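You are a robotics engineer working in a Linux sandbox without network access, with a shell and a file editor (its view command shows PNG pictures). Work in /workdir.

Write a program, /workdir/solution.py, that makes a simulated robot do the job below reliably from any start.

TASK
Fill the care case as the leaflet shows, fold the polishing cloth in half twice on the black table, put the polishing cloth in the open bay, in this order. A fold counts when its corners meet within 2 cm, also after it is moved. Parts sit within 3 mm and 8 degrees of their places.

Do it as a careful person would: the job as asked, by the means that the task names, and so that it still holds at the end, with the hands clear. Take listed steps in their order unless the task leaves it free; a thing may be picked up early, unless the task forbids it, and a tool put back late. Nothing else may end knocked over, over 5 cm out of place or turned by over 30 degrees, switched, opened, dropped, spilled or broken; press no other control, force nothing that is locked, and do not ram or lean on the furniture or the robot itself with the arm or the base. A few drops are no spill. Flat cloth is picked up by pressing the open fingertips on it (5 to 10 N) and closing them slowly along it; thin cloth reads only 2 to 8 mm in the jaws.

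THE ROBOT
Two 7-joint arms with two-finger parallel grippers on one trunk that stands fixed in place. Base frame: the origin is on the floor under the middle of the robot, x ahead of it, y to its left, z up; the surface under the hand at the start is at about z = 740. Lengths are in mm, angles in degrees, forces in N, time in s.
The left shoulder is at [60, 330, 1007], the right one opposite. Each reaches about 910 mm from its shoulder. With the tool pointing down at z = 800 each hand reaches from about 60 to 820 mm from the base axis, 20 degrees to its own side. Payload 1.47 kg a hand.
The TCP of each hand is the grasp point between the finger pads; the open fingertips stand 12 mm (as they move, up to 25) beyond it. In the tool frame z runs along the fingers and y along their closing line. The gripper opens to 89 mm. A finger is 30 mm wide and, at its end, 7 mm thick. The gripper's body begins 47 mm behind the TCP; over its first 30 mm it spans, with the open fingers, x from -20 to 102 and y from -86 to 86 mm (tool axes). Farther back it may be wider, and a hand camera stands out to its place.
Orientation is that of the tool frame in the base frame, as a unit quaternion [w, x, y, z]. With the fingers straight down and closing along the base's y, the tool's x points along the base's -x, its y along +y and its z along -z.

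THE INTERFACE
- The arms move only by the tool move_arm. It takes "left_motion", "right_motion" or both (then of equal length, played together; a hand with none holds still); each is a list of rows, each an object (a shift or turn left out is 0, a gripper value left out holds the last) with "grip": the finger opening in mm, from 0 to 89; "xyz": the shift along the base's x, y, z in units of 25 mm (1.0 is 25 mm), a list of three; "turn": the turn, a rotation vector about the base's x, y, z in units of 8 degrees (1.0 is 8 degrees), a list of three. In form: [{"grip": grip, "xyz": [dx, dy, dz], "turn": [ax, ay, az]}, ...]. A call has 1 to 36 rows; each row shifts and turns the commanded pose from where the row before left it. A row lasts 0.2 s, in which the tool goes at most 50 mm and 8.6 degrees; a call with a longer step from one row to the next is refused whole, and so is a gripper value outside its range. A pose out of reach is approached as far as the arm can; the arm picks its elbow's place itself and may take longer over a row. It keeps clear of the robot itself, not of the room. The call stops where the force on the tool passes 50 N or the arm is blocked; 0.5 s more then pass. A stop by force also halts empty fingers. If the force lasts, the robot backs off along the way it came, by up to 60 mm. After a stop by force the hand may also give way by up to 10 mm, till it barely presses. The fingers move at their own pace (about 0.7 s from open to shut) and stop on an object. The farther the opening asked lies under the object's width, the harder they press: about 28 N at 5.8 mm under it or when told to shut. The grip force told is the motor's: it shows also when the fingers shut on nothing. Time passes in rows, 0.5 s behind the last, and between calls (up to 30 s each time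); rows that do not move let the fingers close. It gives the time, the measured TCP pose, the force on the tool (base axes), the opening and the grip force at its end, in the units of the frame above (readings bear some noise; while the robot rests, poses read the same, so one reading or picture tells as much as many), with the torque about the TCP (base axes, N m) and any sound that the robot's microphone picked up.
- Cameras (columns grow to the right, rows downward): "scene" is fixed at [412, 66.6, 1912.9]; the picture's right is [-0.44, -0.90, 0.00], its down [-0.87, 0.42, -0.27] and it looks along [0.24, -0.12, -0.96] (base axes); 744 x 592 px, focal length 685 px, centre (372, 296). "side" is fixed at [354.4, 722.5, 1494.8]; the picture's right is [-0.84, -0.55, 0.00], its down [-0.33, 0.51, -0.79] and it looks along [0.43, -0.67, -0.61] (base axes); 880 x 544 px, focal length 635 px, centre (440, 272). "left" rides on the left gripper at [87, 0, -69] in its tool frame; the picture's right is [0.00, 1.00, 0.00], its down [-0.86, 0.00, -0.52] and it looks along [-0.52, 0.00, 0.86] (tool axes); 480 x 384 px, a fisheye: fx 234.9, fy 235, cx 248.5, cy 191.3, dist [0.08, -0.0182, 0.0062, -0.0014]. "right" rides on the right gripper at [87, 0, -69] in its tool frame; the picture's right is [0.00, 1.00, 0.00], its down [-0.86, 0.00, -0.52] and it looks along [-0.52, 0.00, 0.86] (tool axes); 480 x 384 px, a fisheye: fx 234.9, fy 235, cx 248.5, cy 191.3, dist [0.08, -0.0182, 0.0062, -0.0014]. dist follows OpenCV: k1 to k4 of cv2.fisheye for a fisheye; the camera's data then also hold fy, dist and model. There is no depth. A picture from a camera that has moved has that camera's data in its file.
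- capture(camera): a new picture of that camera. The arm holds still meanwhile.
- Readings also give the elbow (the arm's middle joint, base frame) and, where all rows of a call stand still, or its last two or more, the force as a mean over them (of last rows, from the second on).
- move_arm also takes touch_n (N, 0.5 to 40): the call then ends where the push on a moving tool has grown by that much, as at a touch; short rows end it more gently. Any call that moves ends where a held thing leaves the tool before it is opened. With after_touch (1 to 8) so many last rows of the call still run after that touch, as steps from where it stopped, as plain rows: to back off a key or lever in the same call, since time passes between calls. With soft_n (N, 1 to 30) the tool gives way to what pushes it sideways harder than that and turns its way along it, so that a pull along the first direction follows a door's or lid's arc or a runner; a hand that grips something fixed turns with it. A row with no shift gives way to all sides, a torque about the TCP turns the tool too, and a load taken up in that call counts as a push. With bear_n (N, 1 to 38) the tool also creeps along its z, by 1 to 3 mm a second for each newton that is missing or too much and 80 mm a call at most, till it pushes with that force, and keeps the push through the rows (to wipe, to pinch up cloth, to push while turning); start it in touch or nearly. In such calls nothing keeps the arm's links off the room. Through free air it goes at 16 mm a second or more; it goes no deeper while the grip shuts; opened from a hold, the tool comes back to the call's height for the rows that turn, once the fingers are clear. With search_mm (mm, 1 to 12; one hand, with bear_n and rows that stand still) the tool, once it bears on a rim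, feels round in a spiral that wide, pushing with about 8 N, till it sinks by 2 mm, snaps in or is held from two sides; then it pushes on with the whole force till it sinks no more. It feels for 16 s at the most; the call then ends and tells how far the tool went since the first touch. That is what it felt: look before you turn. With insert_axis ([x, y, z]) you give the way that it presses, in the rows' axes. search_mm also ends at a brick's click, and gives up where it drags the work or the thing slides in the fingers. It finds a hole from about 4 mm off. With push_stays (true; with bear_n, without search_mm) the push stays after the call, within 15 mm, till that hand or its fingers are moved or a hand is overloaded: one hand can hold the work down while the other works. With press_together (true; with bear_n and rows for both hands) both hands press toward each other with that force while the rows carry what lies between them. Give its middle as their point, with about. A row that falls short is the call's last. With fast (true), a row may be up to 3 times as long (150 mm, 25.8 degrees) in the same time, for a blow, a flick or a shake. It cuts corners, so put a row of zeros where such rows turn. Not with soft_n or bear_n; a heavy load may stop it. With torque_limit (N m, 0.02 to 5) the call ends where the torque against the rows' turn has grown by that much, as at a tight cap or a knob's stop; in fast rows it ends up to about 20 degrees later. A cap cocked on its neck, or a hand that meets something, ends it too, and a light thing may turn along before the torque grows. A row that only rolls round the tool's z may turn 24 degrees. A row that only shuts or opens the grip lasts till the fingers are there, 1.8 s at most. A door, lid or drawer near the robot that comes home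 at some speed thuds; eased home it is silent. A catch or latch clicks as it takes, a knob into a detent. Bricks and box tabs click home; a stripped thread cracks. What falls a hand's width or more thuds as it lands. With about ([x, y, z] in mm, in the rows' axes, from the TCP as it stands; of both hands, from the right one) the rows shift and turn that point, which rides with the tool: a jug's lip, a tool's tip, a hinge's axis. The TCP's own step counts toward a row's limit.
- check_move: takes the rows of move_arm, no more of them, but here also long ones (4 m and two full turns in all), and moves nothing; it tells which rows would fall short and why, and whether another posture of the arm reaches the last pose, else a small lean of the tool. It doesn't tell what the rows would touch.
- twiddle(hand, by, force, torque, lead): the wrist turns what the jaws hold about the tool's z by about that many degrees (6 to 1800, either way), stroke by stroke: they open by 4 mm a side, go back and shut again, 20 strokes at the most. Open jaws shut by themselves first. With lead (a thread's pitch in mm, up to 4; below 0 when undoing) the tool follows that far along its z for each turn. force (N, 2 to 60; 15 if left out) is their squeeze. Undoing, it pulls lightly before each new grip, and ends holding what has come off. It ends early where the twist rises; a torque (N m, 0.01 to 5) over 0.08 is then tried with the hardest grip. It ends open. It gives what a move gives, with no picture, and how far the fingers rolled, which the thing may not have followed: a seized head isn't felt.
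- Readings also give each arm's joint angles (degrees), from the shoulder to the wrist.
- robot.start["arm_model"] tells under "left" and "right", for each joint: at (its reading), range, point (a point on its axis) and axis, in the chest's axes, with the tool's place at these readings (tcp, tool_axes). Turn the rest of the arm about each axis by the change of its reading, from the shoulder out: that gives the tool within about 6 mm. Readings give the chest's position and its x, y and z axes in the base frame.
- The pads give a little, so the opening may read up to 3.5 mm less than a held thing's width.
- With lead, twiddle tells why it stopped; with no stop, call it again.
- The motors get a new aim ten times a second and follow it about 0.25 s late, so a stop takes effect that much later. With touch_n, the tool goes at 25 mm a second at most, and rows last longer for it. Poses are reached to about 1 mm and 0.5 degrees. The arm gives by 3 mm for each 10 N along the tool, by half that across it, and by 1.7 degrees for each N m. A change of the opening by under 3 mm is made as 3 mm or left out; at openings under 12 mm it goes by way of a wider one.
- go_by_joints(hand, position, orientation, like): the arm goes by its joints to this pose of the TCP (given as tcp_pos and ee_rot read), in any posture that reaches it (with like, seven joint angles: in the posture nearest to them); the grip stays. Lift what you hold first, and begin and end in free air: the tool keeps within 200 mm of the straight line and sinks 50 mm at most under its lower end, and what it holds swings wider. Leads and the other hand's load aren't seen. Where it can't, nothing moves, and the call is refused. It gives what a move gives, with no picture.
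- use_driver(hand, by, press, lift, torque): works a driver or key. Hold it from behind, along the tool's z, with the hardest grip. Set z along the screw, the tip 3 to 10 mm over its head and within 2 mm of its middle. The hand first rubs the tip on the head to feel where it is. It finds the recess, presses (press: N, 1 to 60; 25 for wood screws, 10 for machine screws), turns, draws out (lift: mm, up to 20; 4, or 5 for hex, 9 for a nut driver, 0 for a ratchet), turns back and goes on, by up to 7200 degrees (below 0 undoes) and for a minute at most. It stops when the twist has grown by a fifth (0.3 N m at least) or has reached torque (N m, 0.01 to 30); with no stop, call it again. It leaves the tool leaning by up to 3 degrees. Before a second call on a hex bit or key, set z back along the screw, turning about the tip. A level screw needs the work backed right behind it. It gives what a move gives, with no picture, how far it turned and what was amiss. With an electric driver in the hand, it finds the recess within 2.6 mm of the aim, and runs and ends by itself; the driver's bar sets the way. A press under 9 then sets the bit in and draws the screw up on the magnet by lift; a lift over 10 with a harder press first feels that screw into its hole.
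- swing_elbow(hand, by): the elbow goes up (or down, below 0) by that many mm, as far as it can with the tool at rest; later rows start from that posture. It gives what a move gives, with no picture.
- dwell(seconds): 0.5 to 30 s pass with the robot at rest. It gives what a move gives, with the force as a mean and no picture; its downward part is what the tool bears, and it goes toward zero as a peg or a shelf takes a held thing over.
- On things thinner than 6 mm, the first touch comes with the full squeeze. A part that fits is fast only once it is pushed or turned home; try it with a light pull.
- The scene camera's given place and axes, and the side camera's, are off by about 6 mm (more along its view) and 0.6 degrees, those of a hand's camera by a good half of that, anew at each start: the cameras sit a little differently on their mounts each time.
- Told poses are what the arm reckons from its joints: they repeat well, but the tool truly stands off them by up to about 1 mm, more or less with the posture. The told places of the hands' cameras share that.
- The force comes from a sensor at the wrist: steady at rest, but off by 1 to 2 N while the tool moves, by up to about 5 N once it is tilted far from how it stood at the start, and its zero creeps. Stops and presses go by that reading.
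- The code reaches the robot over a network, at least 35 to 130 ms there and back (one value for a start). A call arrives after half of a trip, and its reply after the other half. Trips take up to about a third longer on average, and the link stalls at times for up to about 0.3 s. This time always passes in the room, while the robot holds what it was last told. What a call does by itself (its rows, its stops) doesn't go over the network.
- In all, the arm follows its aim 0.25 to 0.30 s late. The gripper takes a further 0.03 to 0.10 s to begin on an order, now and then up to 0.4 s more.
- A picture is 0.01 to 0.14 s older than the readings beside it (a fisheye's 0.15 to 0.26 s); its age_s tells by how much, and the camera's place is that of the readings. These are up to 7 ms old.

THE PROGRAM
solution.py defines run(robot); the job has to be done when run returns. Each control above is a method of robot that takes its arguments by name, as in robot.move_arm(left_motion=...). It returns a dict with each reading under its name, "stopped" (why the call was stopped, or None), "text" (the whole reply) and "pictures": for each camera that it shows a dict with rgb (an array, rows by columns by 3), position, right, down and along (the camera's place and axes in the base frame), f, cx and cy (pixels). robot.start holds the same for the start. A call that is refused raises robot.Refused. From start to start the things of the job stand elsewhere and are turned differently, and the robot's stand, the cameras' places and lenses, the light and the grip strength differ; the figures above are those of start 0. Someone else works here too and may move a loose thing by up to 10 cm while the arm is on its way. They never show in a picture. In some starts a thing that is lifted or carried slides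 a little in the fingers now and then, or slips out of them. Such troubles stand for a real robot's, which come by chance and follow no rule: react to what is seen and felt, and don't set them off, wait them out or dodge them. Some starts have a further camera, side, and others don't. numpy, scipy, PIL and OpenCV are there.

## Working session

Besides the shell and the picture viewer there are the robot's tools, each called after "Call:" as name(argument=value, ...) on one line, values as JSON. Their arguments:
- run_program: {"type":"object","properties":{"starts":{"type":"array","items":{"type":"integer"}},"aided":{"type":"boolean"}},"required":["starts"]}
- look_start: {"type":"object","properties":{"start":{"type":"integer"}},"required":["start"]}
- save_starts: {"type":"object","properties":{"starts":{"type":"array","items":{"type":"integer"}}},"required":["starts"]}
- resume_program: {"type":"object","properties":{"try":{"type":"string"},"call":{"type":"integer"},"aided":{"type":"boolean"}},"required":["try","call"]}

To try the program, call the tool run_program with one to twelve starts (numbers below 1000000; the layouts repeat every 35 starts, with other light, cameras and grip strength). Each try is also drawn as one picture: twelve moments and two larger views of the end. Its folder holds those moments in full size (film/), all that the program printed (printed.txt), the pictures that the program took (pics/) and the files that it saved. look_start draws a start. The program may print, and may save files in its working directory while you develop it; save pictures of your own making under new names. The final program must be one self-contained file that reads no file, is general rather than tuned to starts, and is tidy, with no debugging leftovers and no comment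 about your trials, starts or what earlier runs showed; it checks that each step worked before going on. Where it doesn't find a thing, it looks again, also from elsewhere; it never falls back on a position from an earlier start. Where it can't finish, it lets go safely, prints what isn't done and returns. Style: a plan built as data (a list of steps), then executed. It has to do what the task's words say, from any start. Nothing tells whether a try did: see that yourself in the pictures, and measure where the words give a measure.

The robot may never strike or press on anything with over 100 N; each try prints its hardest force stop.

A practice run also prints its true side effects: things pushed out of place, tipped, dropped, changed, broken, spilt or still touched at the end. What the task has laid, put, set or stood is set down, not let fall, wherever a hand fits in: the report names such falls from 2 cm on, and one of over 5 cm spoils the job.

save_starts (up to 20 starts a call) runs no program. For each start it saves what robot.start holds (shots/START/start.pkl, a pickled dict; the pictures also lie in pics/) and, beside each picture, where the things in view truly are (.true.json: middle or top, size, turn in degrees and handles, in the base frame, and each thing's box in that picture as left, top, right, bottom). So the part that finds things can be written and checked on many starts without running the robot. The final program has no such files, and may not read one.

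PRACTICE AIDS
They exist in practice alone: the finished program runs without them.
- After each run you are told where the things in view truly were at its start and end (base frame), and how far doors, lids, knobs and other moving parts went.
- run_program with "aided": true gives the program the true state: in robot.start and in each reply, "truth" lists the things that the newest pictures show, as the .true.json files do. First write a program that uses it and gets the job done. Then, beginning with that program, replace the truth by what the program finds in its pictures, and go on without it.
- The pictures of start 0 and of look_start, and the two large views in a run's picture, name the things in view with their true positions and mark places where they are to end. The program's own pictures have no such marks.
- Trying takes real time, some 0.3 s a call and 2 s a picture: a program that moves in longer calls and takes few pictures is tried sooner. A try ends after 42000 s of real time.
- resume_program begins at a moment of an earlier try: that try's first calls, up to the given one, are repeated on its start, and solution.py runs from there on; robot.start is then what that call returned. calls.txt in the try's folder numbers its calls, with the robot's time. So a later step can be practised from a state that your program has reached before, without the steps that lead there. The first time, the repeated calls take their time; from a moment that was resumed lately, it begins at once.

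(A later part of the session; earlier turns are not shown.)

Call:
run_program(starts=[266,267,268,269,270,271,272,273,275,276])

```text
start 266: the program ran to its end; ended at 806 s after 387 calls; force stops 0; side effects: none; picture: runs/042_start266/film.png
truly, at the start (base frame, mm): care case middle [668.0, -547.0, 760.0], turned 53.0 degrees; groove wash bottle middle [515.0, 256.0, 789.0], turned -24.0 degrees; stylus drops vial middle [490.0, 3.0, 770.0], turned 3.0 degrees; bubble level middle [659.0, 22.0, 756.0], turned -173.0 degrees; singles adapter middle [687.0, 145.0, 759.0], turned -125.0 degrees; tip putty pot middle [421.0, 399.0, 760.0], turned -25.0 degrees; groove brush middle [508.0, 386.0, 759.0], turned 135.0 degrees; polishing cloth middle [569.0, -120.0, 759.0], its own corners [[542.0, -6.0, 741.0], [563.0, -103.0, 741.0], [674.0, -241.0, 741.0], [488.0, -124.0, 741.0]], 28% lying open; black table top [700.0, -120.0, 740.0], turned -90.0 degrees; open bay top [717.0, -583.0, 748.0], turned 53.0 degrees
truly, at the end (base frame, mm): care case middle [668.0, -546.0, 760.0], turned 53.0 degrees; groove wash bottle middle [521.0, -525.0, 797.0], turned -46.0 degrees; stylus drops vial middle [567.0, -571.0, 778.0], turned -49.0 degrees; bubble level middle [565.0, -469.0, 764.0], turned -136.0 degrees; singles adapter middle [605.0, -412.0, 767.0], turned 179.0 degrees; tip putty pot middle [662.0, -444.0, 768.0], turned -93.0 degrees; groove brush middle [615.0, -506.0, 767.0], turned -127.0 degrees; polishing cloth middle [707.0, -566.0, 756.0], its own corners [[614.0, -596.0, 751.0], [615.0, -597.0, 753.0], [613.0, -594.0, 754.0], [615.0, -597.0, 749.0]], 24% lying open; black table top [700.0, -120.0, 740.0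], turned -90.0 degrees; open bay top [717.0, -583.0, 748.0], turned 53.0 degrees
spread the cloth: the fingers closed without the cloth
All done.

start 267: the program ran to its end; ended at 761 s after 365 calls; force stops 0; side effects: none; picture: runs/042_start267/film.png
truly, at the start (base frame, mm): care case middle [528.0, -340.0, 760.0], turned 113.0 degrees; groove wash bottle middle [385.0, 226.0, 789.0], turned 29.0 degrees; stylus drops vial middle [692.0, 294.0, 770.0], turned 89.0 degrees; bubble level middle [576.0, 281.0, 756.0], turned -16.0 degrees; singles adapter middle [348.0, 298.0, 759.0], turned 142.0 degrees; tip putty pot middle [585.0, 475.0, 760.0], turned 130.0 degrees; groove brush middle [727.0, 120.0, 759.0], turned -16.0 degrees; polishing cloth middle [500.0, 5.0, 756.0], its own corners [[479.0, 116.0, 741.0], [499.0, 19.0, 741.0], [604.0, -102.0, 741.0], [392.0, -45.0, 741.0]], 30% lying open; black table top [650.0, -70.0, 740.0], turned -90.0 degrees; open bay top [584.0, -316.0, 748.0], turned 113.0 degrees; care kit leaflet middle [857.0, -134.0, 873.0], turned -93.0 degrees
truly, at the end (base frame, mm): care case middle [530.0, -340.0, 760.0], turned 113.0 degrees; groove wash bottle middle [437.0, -455.0, 797.0], turned -54.0 degrees; stylus drops vial middle [500.0, -439.0, 778.0], turned 12.0 degrees; bubble level middle [410.0, -390.0, 764.0], turned 159.0 degrees; singles adapter middle [383.0, -326.0, 767.0], turned 0.0 degrees; tip putty pot middle [439.0, -294.0, 768.0], turned 42.0 degrees; groove brush middle [470.0, -366.0, 767.0], turned -67.0 degrees; polishing cloth middle [601.0, -314.0, 755.0], its own corners [[623.0, -218.0, 756.0], [619.0, -217.0, 750.0], [619.0, -215.0, 752.0], [622.0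, -217.0, 753.0]], 25% lying open; black table top [650.0, -70.0, 740.0], turned -90.0 degrees; open bay top [586.0, -316.0, 748.0], turned 113.0 degrees
All done.

start 268: the program ran to its end; ended at 946 s after 483 calls; force stops 0; side effects: none; picture: runs/042_start268/film.png
truly, at the start (base frame, mm): care case middle [642.0, -293.0, 760.0], turned 134.0 degrees; groove wash bottle middle [524.0, 404.0, 789.0], turned 85.0 degrees; stylus drops vial middle [548.0, 133.0, 770.0], turned 155.0 degrees; bubble level middle [802.0, 242.0, 756.0], turned -151.0 degrees; singles adapter middle [531.0, 241.0, 759.0], turned -4.0 degrees; tip putty pot middle [647.0, 279.0, 760.0], turned -46.0 degrees; groove brush middle [680.0, 424.0, 759.0], turned 37.0 degrees; polishing cloth middle [623.0, 68.0, 758.0], its own corners [[616.0, 194.0, 741.0], [593.0, 74.0, 749.0], [715.0, -52.0, 741.0], [525.0, 58.0, 741.0]], 29% lying open; black table top [750.0, -20.0, 740.0], turned -90.0 degrees; open bay top [686.0, -251.0, 748.0], turned 134.0 degrees
truly, at the end (base frame, mm): care case middle [642.0, -293.0, 760.0], turned 134.0 degrees; groove wash bottle middle [596.0, -433.0, 797.0], turned -1.0 degrees; stylus drops vial middle [650.0, -396.0, 778.0], turned 100.0 degrees; bubble level middle [548.0, -382.0, 764.0], turned -20.0 degrees; singles adapter middle [500.0, -332.0, 767.0], turned 129.0 degrees; tip putty pot middle [539.0, -282.0, 768.0], turned -91.0 degrees; groove brush middle [594.0, -338.0, 767.0], turned -47.0 degrees; polishing cloth middle [695.0, -246.0, 752.0], its own corners [[687.0, -144.0, 751.0], [685.0, -144.0, 755.0], [688.0, -148.0, 757.0], [688.0, -145.0, 749.0]], 26% lying open; black table top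 [750.0, -20.0, 740.0], turned -90.0 degrees; open bay top [686.0, -251.0, 748.0], turned 134.0 degrees
seat the singles adapter: stopped in row 9 (right hand): the held thing left the tool; the commanded pose is now the measured one
seat the singles adapter: the fingers closed without the singles adapter
seat the groove brush: the fingers closed without the groove brush
All done.

start 269: the program ran to its end; ended at 1364 s after 695 calls; force stops 0; side effects: care putty on the floor; picture: runs/042_start269/film.png
truly, at the start (base frame, mm): care case middle [541.0, -327.0, 760.0], turned 5.0 degrees; groove wash bottle middle [565.0, 259.0, 789.0], turned 98.0 degrees; stylus drops vial middle [385.0, 473.0, 770.0], turned -78.0 degrees; bubble level middle [504.0, 396.0, 756.0], turned 32.0 degrees; singles adapter middle [419.0, 347.0, 759.0], turned 35.0 degrees; tip putty pot middle [327.0, 377.0, 760.0], turned 101.0 degrees; groove brush middle [744.0, 291.0, 759.0], turned -96.0 degrees; polishing cloth middle [541.0, 145.0, 760.0], its own corners [[510.0, 259.0, 741.0], [546.0, 151.0, 741.0], [646.0, 59.0, 759.0], [458.0, 129.0, 741.0]], 25% lying open; black table top [650.0, 30.0, 740.0], turned -90.0 degrees; open bay top [546.0, -388.0, 748.0], turned 5.0 degrees; care kit leaflet middle [844.0, 0.0, 873.0], turned -90.0 degrees
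truly, at the end (base frame, mm): care case middle [541.0, -327.0, 760.0], turned 5.0 degrees; groove wash bottle middle [460.0, -205.0, 797.0], turned 105.0 degrees; stylus drops vial middle [456.0, -269.0, 778.0], turned -179.0 degrees; bubble level middle [530.0, -197.0, 764.0], turned 67.0 degrees; singles adapter middle [600.0, -192.0, 767.0], turned -20.0 degrees; tip putty pot middle [179.0, 377.0, 14.0], turned -131.0 degrees; groove brush middle [744.0, 291.0, 759.0], turned -96.0 degrees; polishing cloth middle [540.0, 146.0, 760.0], its own corners [[506.0, 259.0, 741.0], [546.0, 151.0, 741.0], [646.0, 59.0, 759.0], [458.0, 129.0, 741.0]], 25% lying open; black table top [650.0, 30.0, 740.0], turned -90.0 degrees; open bay top [547.0, -388.0, 748.0], turned 5.0 degrees
seat the wash bottle: stopped in row 16 (right hand): the held thing left the tool; the commanded pose is now the measured one
seat the putty pot: stopped in row 20 (right hand): the held thing left the tool; the commanded pose is now the measured one
seat the putty pot: stopped in row 9 (left hand): the held thing left the tool; the commanded pose is now the measured one
seat the putty pot: the putty pot is nowhere to be seen
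seat the putty pot: the putty pot is nowhere to be seen
seat the putty pot: the putty pot is nowhere to be seen
seat the putty pot: the putty pot is nowhere to be seen
seat the putty pot: the putty pot is nowhere to be seen
seat the putty pot: the putty pot is nowhere to be seen
seat the putty pot: the putty pot is nowhere to be seen
seat the putty pot: the putty pot is nowhere to be seen
seat the putty pot: the putty pot is nowhere to be seen
seat the putty pot: the putty pot is nowhere to be seen
seat the putty pot: the putty pot is nowhere to be seen
seat the putty pot: the putty pot is nowhere to be seen
seat the putty pot: the putty pot is nowhere to be seen
seat the putty pot: the putty pot is nowhere to be seen
seat the putty pot: the putty pot is nowhere to be seen
seat the putty pot: the putty pot is nowhere to be seen
seat the putty pot: the putty pot is nowhere to be seen
Not done: seat the putty pot; seat the groove brush; spread the cloth; fold the cloth; slide the halved cloth to the edge; fold the cloth again; slide the folded cloth to the edge; put the cloth in the bay; draw the cloth off the bay's walls

start 270: the program ran to its end; ended at 1023 s after 502 calls; force stops 0; side effects: none; picture: runs/042_start270/film.png
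truly, at the start (base frame, mm): care case middle [588.0, -273.0, 760.0], turned -160.0 degrees; groove wash bottle middle [431.0, 502.0, 789.0], turned 94.0 degrees; stylus drops vial middle [531.0, 440.0, 770.0], turned -122.0 degrees; bubble level middle [544.0, 364.0, 756.0], turned -120.0 degrees; singles adapter middle [867.0, 443.0, 759.0], turned -105.0 degrees; tip putty pot middle [512.0, 195.0, 760.0], turned -176.0 degrees; groove brush middle [688.0, 245.0, 759.0], turned 18.0 degrees; polishing cloth middle [611.0, 134.0, 763.0], its own corners [[581.0, 259.0, 742.0], [609.0, 136.0, 741.0], [727.0, 75.0, 752.0], [527.0, 132.0, 741.0]], 21% lying open; black table top [750.0, 80.0, 740.0], turned -90.0 degrees; open bay top [567.0, -215.0, 748.0], turned -160.0 degrees
truly, at the end (base frame, mm): care case middle [588.0, -273.0, 760.0], turned -160.0 degrees; groove wash bottle middle [698.0, -372.0, 797.0], turned 9.0 degrees; stylus drops vial middle [686.0, -307.0, 778.0], turned 170.0 degrees; bubble level middle [633.0, -395.0, 764.0], turned 151.0 degrees; singles adapter middle [566.0, -420.0, 767.0], turned 152.0 degrees; tip putty pot middle [537.0, -362.0, 768.0], turned 145.0 degrees; groove brush middle [611.0, -335.0, 767.0], turned 20.0 degrees; polishing cloth middle [567.0, -205.0, 753.0], its own corners [[471.0, -172.0, 751.0], [473.0, -169.0, 751.0], [477.0, -163.0, 759.0], [474.0, -170.0, 749.0]], 26% lying open; black table top [750.0, 80.0, 740.0], turned -90.0 degrees; open bay top [567.0, -215.0, 748.0], turned -160.0 degrees
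spread the cloth: the fingers closed without the cloth
All done.

start 271: the program ran to its end; ended at 711 s after 344 calls; force stops 0; side effects: none; picture: runs/042_start271/film.png
truly, at the start (base frame, mm): care case middle [670.0, -384.0, 760.0], turned -116.0 degrees; groove wash bottle middle [718.0, 148.0, 789.0], turned 94.0 degrees; stylus drops vial middle [777.0, 255.0, 770.0], turned 115.0 degrees; bubble level middle [545.0, 139.0, 756.0], turned -108.0 degrees; singles adapter middle [701.0, 254.0, 759.0], turned -4.0 degrees; tip putty pot middle [564.0, 263.0, 760.0], turned -17.0 degrees; groove brush middle [469.0, 27.0, 759.0], turned -136.0 degrees; polishing cloth middle [600.0, 5.0, 756.0], its own corners [[579.0, 116.0, 741.0], [599.0, 19.0, 741.0], [704.0, -102.0, 741.0], [492.0, -45.0, 741.0]], 30% lying open; black table top [750.0, -70.0, 740.0], turned -90.0 degrees; open bay top [615.0, -357.0, 748.0], turned -116.0 degrees
truly, at the end (base frame, mm): care case middle [670.0, -384.0, 760.0], turned -116.0 degrees; groove wash bottle middle [818.0, -380.0, 797.0], turned 53.0 degrees; stylus drops vial middle [765.0, -342.0, 778.0], turned 48.0 degrees; bubble level middle [787.0, -443.0, 764.0], turned -163.0 degrees; singles adapter middle [754.0, -505.0, 767.0], turned -102.0 degrees; tip putty pot middle [695.0, -484.0, 768.0], turned -104.0 degrees; groove brush middle [730.0, -414.0, 767.0], turned -117.0 degrees; polishing cloth middle [611.0, -353.0, 752.0], its own corners [[517.0, -390.0, 751.0], [513.0, -390.0, 754.0], [515.0, -387.0, 756.0], [520.0, -389.0, 749.0]], 27% lying open; black table top [750.0, -70.0, 740.0], turned -90.0 degrees; open bay top [615.0, -357.0, 748.0], turned -116.0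 degrees
All done.

start 272: the program ran to its end; ended at 830 s after 432 calls; force stops 0; side effects: none; picture: runs/042_start272/film.png
truly, at the start (base frame, mm): care case middle [667.0, -274.0, 760.0], turned -9.0 degrees; groove wash bottle middle [529.0, 245.0, 789.0], turned -102.0 degrees; stylus drops vial middle [664.0, 399.0, 770.0], turned -89.0 degrees; bubble level middle [556.0, 338.0, 756.0], turned 89.0 degrees; singles adapter middle [811.0, 239.0, 759.0], turned 91.0 degrees; tip putty pot middle [519.0, 392.0, 760.0], turned 180.0 degrees; groove brush middle [748.0, 360.0, 759.0], turned 147.0 degrees; polishing cloth middle [600.0, 105.0, 756.0], its own corners [[579.0, 216.0, 741.0], [599.0, 119.0, 741.0], [704.0, -2.0, 741.0], [492.0, 55.0, 741.0]], 30% lying open; black table top [750.0, 30.0, 740.0], turned -90.0 degrees; open bay top [658.0, -335.0, 748.0], turned -9.0 degrees
truly, at the end (base frame, mm): care case middle [667.0, -274.0, 760.0], turned -9.0 degrees; groove wash bottle middle [617.0, -134.0, 797.0], turned -125.0 degrees; stylus drops vial middle [599.0, -197.0, 778.0], turned -134.0 degrees; bubble level middle [687.0, -145.0, 764.0], turned 130.0 degrees; singles adapter middle [756.0, -155.0, 767.0], turned 41.0 degrees; tip putty pot middle [755.0, -221.0, 768.0], turned 91.0 degrees; groove brush middle [678.0, -208.0, 767.0], turned 172.0 degrees; polishing cloth middle [662.0, -327.0, 752.0], its own corners [[598.0, -244.0, 754.0], [597.0, -254.0, 749.0], [596.0, -253.0, 751.0], [598.0, -247.0, 753.0]], 27% lying open; black table top [750.0, 30.0, 740.0], turned -90.0 degrees; open bay top [658.0, -334.0, 748.0], turned -9.0 degrees
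All done.

start 273: the program ran to its end; ended at 1436 s after 672 calls; force stops 0; side effects: none; picture: runs/042_start273/film.png
truly, at the start (base frame, mm): care case middle [576.0, -267.0, 760.0], turned -78.0 degrees; groove wash bottle middle [500.0, 465.0, 789.0], turned 91.0 degrees; stylus drops vial middle [738.0, 324.0, 770.0], turned -44.0 degrees; bubble level middle [655.0, 40.0, 756.0], turned 43.0 degrees; singles adapter middle [448.0, 59.0, 759.0], turned 69.0 degrees; tip putty pot middle [509.0, 228.0, 760.0], turned 56.0 degrees; groove brush middle [512.0, 360.0, 759.0], turned -18.0 degrees; polishing cloth middle [573.0, 91.0, 757.0], its own corners [[551.0, 203.0, 741.0], [567.0, 111.0, 741.0], [664.0, -32.0, 741.0], [512.0, 99.0, 767.0]], 21% lying open; black table top [700.0, -20.0, 740.0], turned -90.0 degrees; open bay top [516.0, -280.0, 748.0], turned -78.0 degrees
truly, at the end (base frame, mm): care case middle [576.0, -267.0, 760.0], turned -78.0 degrees; groove wash bottle middle [689.0, -173.0, 797.0], turned 11.0 degrees; stylus drops vial middle [625.0, -176.0, 778.0], turned -90.0 degrees; bubble level middle [704.0, -240.0, 764.0], turned 38.0 degrees; singles adapter middle [718.0, -310.0, 767.0], turned 36.0 degrees; tip putty pot middle [657.0, -330.0, 768.0], turned 8.0 degrees; groove brush middle [641.0, -254.0, 767.0], turned 102.0 degrees; polishing cloth middle [523.0, -290.0, 753.0], its own corners [[577.0, -209.0, 758.0], [560.0, -222.0, 751.0], [579.0, -208.0, 755.0], [571.0, -195.0, 756.0]], 26% lying open; black table top [700.0, -20.0, 740.0], turned -90.0 degrees; open bay top [516.0, -280.0, 748.0], turned -78.0 degrees
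All done.

start 275: the program ran to its end; ended at 1400 s after 630 calls; force stops 0; side effects: none; picture: runs/042_start275/film.png
truly, at the start (base frame, mm): care case middle [574.0, -408.0, 760.0], turned 21.0 degrees; groove wash bottle middle [698.0, 319.0, 789.0], turned -176.0 degrees; stylus drops vial middle [508.0, 279.0, 770.0], turned 149.0 degrees; bubble level middle [655.0, 121.0, 756.0], turned -92.0 degrees; singles adapter middle [503.0, 416.0, 759.0], turned 111.0 degrees; tip putty pot middle [414.0, 0.0, 760.0], turned -63.0 degrees; groove brush middle [462.0, 148.0, 759.0], turned 17.0 degrees; polishing cloth middle [559.0, -13.0, 762.0], its own corners [[566.0, 125.0, 748.0], [548.0, -14.0, 741.0], [645.0, -53.0, 741.0], [503.0, 15.0, 748.0]], 20% lying open; black table top [700.0, -70.0, 740.0], turned -90.0 degrees; open bay top [596.0, -465.0, 748.0], turned 21.0 degrees
truly, at the end (base frame, mm): care case middle [574.0, -408.0, 760.0], turned 21.0 degrees; groove wash bottle middle [462.0, -313.0, 797.0], turned 108.0 degrees; stylus drops vial middle [475.0, -376.0, 778.0], turned 100.0 degrees; bubble level middle [526.0, -287.0, 764.0], turned -12.0 degrees; singles adapter middle [592.0, -263.0, 767.0], turned 55.0 degrees; tip putty pot middle [624.0, -319.0, 768.0], turned -101.0 degrees; groove brush middle [551.0, -347.0, 767.0], turned 21.0 degrees; polishing cloth middle [595.0, -450.0, 758.0], its own corners [[499.0, -425.0, 753.0], [499.0, -427.0, 750.0], [501.0, -427.0, 749.0], [505.0, -419.0, 753.0]], 24% lying open; black table top [700.0, -70.0, 740.0], turned -90.0 degrees; open bay top [596.0, -465.0, 748.0], turned 21.0 degrees
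seat the drops vial: stopped in row 17 (right hand): the held thing left the tool; the commanded pose is now the measured one
All done.

start 276: the program ran to its end; ended at 777 s after 385 calls; force stops 0; side effects: none; picture: runs/042_start276/film.png
truly, at the start (base frame, mm): care case middle [632.0, -393.0, 760.0], turned 153.0 degrees; groove wash bottle middle [508.0, 139.0, 789.0], turned 90.0 degrees; stylus drops vial middle [702.0, -60.0, 770.0], turned -84.0 degrees; bubble level middle [653.0, 209.0, 756.0], turned -126.0 degrees; singles adapter middle [500.0, 333.0, 759.0], turned 95.0 degrees; tip putty pot middle [451.0, 169.0, 760.0], turned -33.0 degrees; groove brush middle [693.0, 453.0, 759.0], turned -144.0 degrees; polishing cloth middle [600.0, 5.0, 756.0], its own corners [[579.0, 116.0, 741.0], [599.0, 19.0, 741.0], [704.0, -102.0, 741.0], [492.0, -45.0, 741.0]], 30% lying open; black table top [750.0, -70.0, 740.0], turned -90.0 degrees; open bay top [660.0, -339.0, 748.0], turned 153.0 degrees
truly, at the end (base frame, mm): care case middle [632.0, -393.0, 760.0], turned 153.0 degrees; groove wash bottle middle [636.0, -541.0, 797.0], turned 41.0 degrees; stylus drops vial middle [673.0, -488.0, 778.0], turned -128.0 degrees; bubble level middle [573.0, -508.0, 764.0], turned 89.0 degrees; singles adapter middle [511.0, -477.0, 767.0], turned -13.0 degrees; tip putty pot middle [534.0, -416.0, 768.0], turned -91.0 degrees; groove brush middle [603.0, -452.0, 767.0], turned 152.0 degrees; polishing cloth middle [661.0, -335.0, 752.0], its own corners [[632.0, -239.0, 752.0], [631.0, -236.0, 754.0], [633.0, -238.0, 755.0], [632.0, -238.0, 749.0]], 26% lying open; black table top [750.0, -70.0, 740.0], turned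 -90.0 degrees; open bay top [660.0, -339.0, 748.0], turned 153.0 degrees
seat the wash bottle: stopped in row 4 (right hand): the held thing left the tool; the commanded pose is now the measured one
All done.
```

```bash
cd /workdir
ls -ld --time-style=full-iso runs/042* | awk '{print $7,$9}'; grep -n "" runs/042_start269/calls.txt | sed -n 150,215p | cut -d: -f2 | tr '\n' ';'; ls runs/042_start269/pics/*.png | xargs -n1 basename | sed -n 40,80p | tr '\n' ' '; python - <<'E'
import cv2,glob,numpy as np
fs=sorted(glob.glob('runs/042_start273/pics/*.png'))[-12:]
ims=[]
for f in fs:
    im=cv2.resize(cv2.imread(f),(480,384)); cv2.putText(im,f.split('/')[-1],(5,20),0,0.6,(0,255,0),2); ims.append(im)
cv2.imwrite('view/m273.png',np.vstack([np.hstack(ims[i:i+4]) for i in (0,4,8)]))
E
```

```text
13:18:41.761273163 runs/042_start266
13:17:58.961271357 runs/042_start267
13:20:17.253277190 runs/042_start268
13:19:33.721275354 runs/042_start269
13:29:38.705300871 runs/042_start270
13:16:35.405267833 runs/042_start271
13:18:40.905273126 runs/042_start272
13:36:06.633317233 runs/042_start273
13:40:12.801327616 runs/042_start275
13:17:29.777270126 runs/042_start276
150 295.8 s move_arm;151 296.9 s move_arm;152 298.5 s move_arm;153 300.1 s move_arm;154 301.6 s move_arm;155 303.4 s move_arm;156 304.2 s move_arm;157 305.3 s move_arm;158 306.3 s move_arm;159 308.1 s move_arm;160 309.1 s move_arm;161 310.4 s move_arm;162 313.4 s move_arm;163 318.1 s move_arm;164 322.3 s go_by_joints;165 323.8 s move_arm;166 326.2 s move_arm;167 331.3 s move_arm;168 331.4 s capture;169 335.0 s move_arm;170 335.1 s capture;171 338.3 s move_arm;172 339.4 s move_arm;173 340.4 s move_arm;174 342.1 s move_arm;175 343.9 s move_arm;176 345.4 s move_arm;177 349.6 s move_arm;178 349.7 s capture;179 351.0 s move_arm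;180 352.0 s move_arm;181 353.1 s move_arm;182 355.5 s move_arm;183 356.5 s move_arm;184 357.8 s move_arm;185 359.9 s move_arm;186 360.0 s capture;187 362.7 s move_arm;188 364.9 s move_arm;189 365.9 s move_arm;190 371.8 s move_arm;191 371.9 s capture;192 375.4 s move_arm;193 375.5 s capture;194 384.3 s move_arm;195 386.8 s move_arm;196 391.1 s move_arm;197 391.1 s capture;198 397.7 s move_arm;199 397.8 s capture;200 406.7 s move_arm;201 412.9 s move_arm;202 417.3 s go_by_joints;203 419.8 s move_arm;204 419.9 s capture;205 423.4 s move_arm;206 423.5 s capture;207 428.8 s move_arm;208 431.2 s move_arm;209 436.6 s move_arm;210 437.7 s move_arm;211 438.7 s move_arm;212 440.4 s move_arm;213 442.2 s move_arm;214 443.7 s move_arm;215 448.1 s move_arm;235_right.png 238_right.png 244_left.png 246_left.png 261_right.png 263_left.png 266_left.png 281_left.png 283_left.png 298_left.png 300_scene.png 302_left.png 305_right.png 308_left.png 311_right.png 315_left.png 317_left.png 320_right.png 322_right.png 325_left.png 327_scene.png 329_left.png 332_right.png 335_left.png 338_right.png 341_left.png 344_left.png 347_right.png 349_right.png 352_left.png 354_scene.png 356_left.png 359_right.png 362_left.png 365_right.png 368_left.png 370_left.png 374_right.png 376_right.png 379_left.png 381_scene.png 
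```

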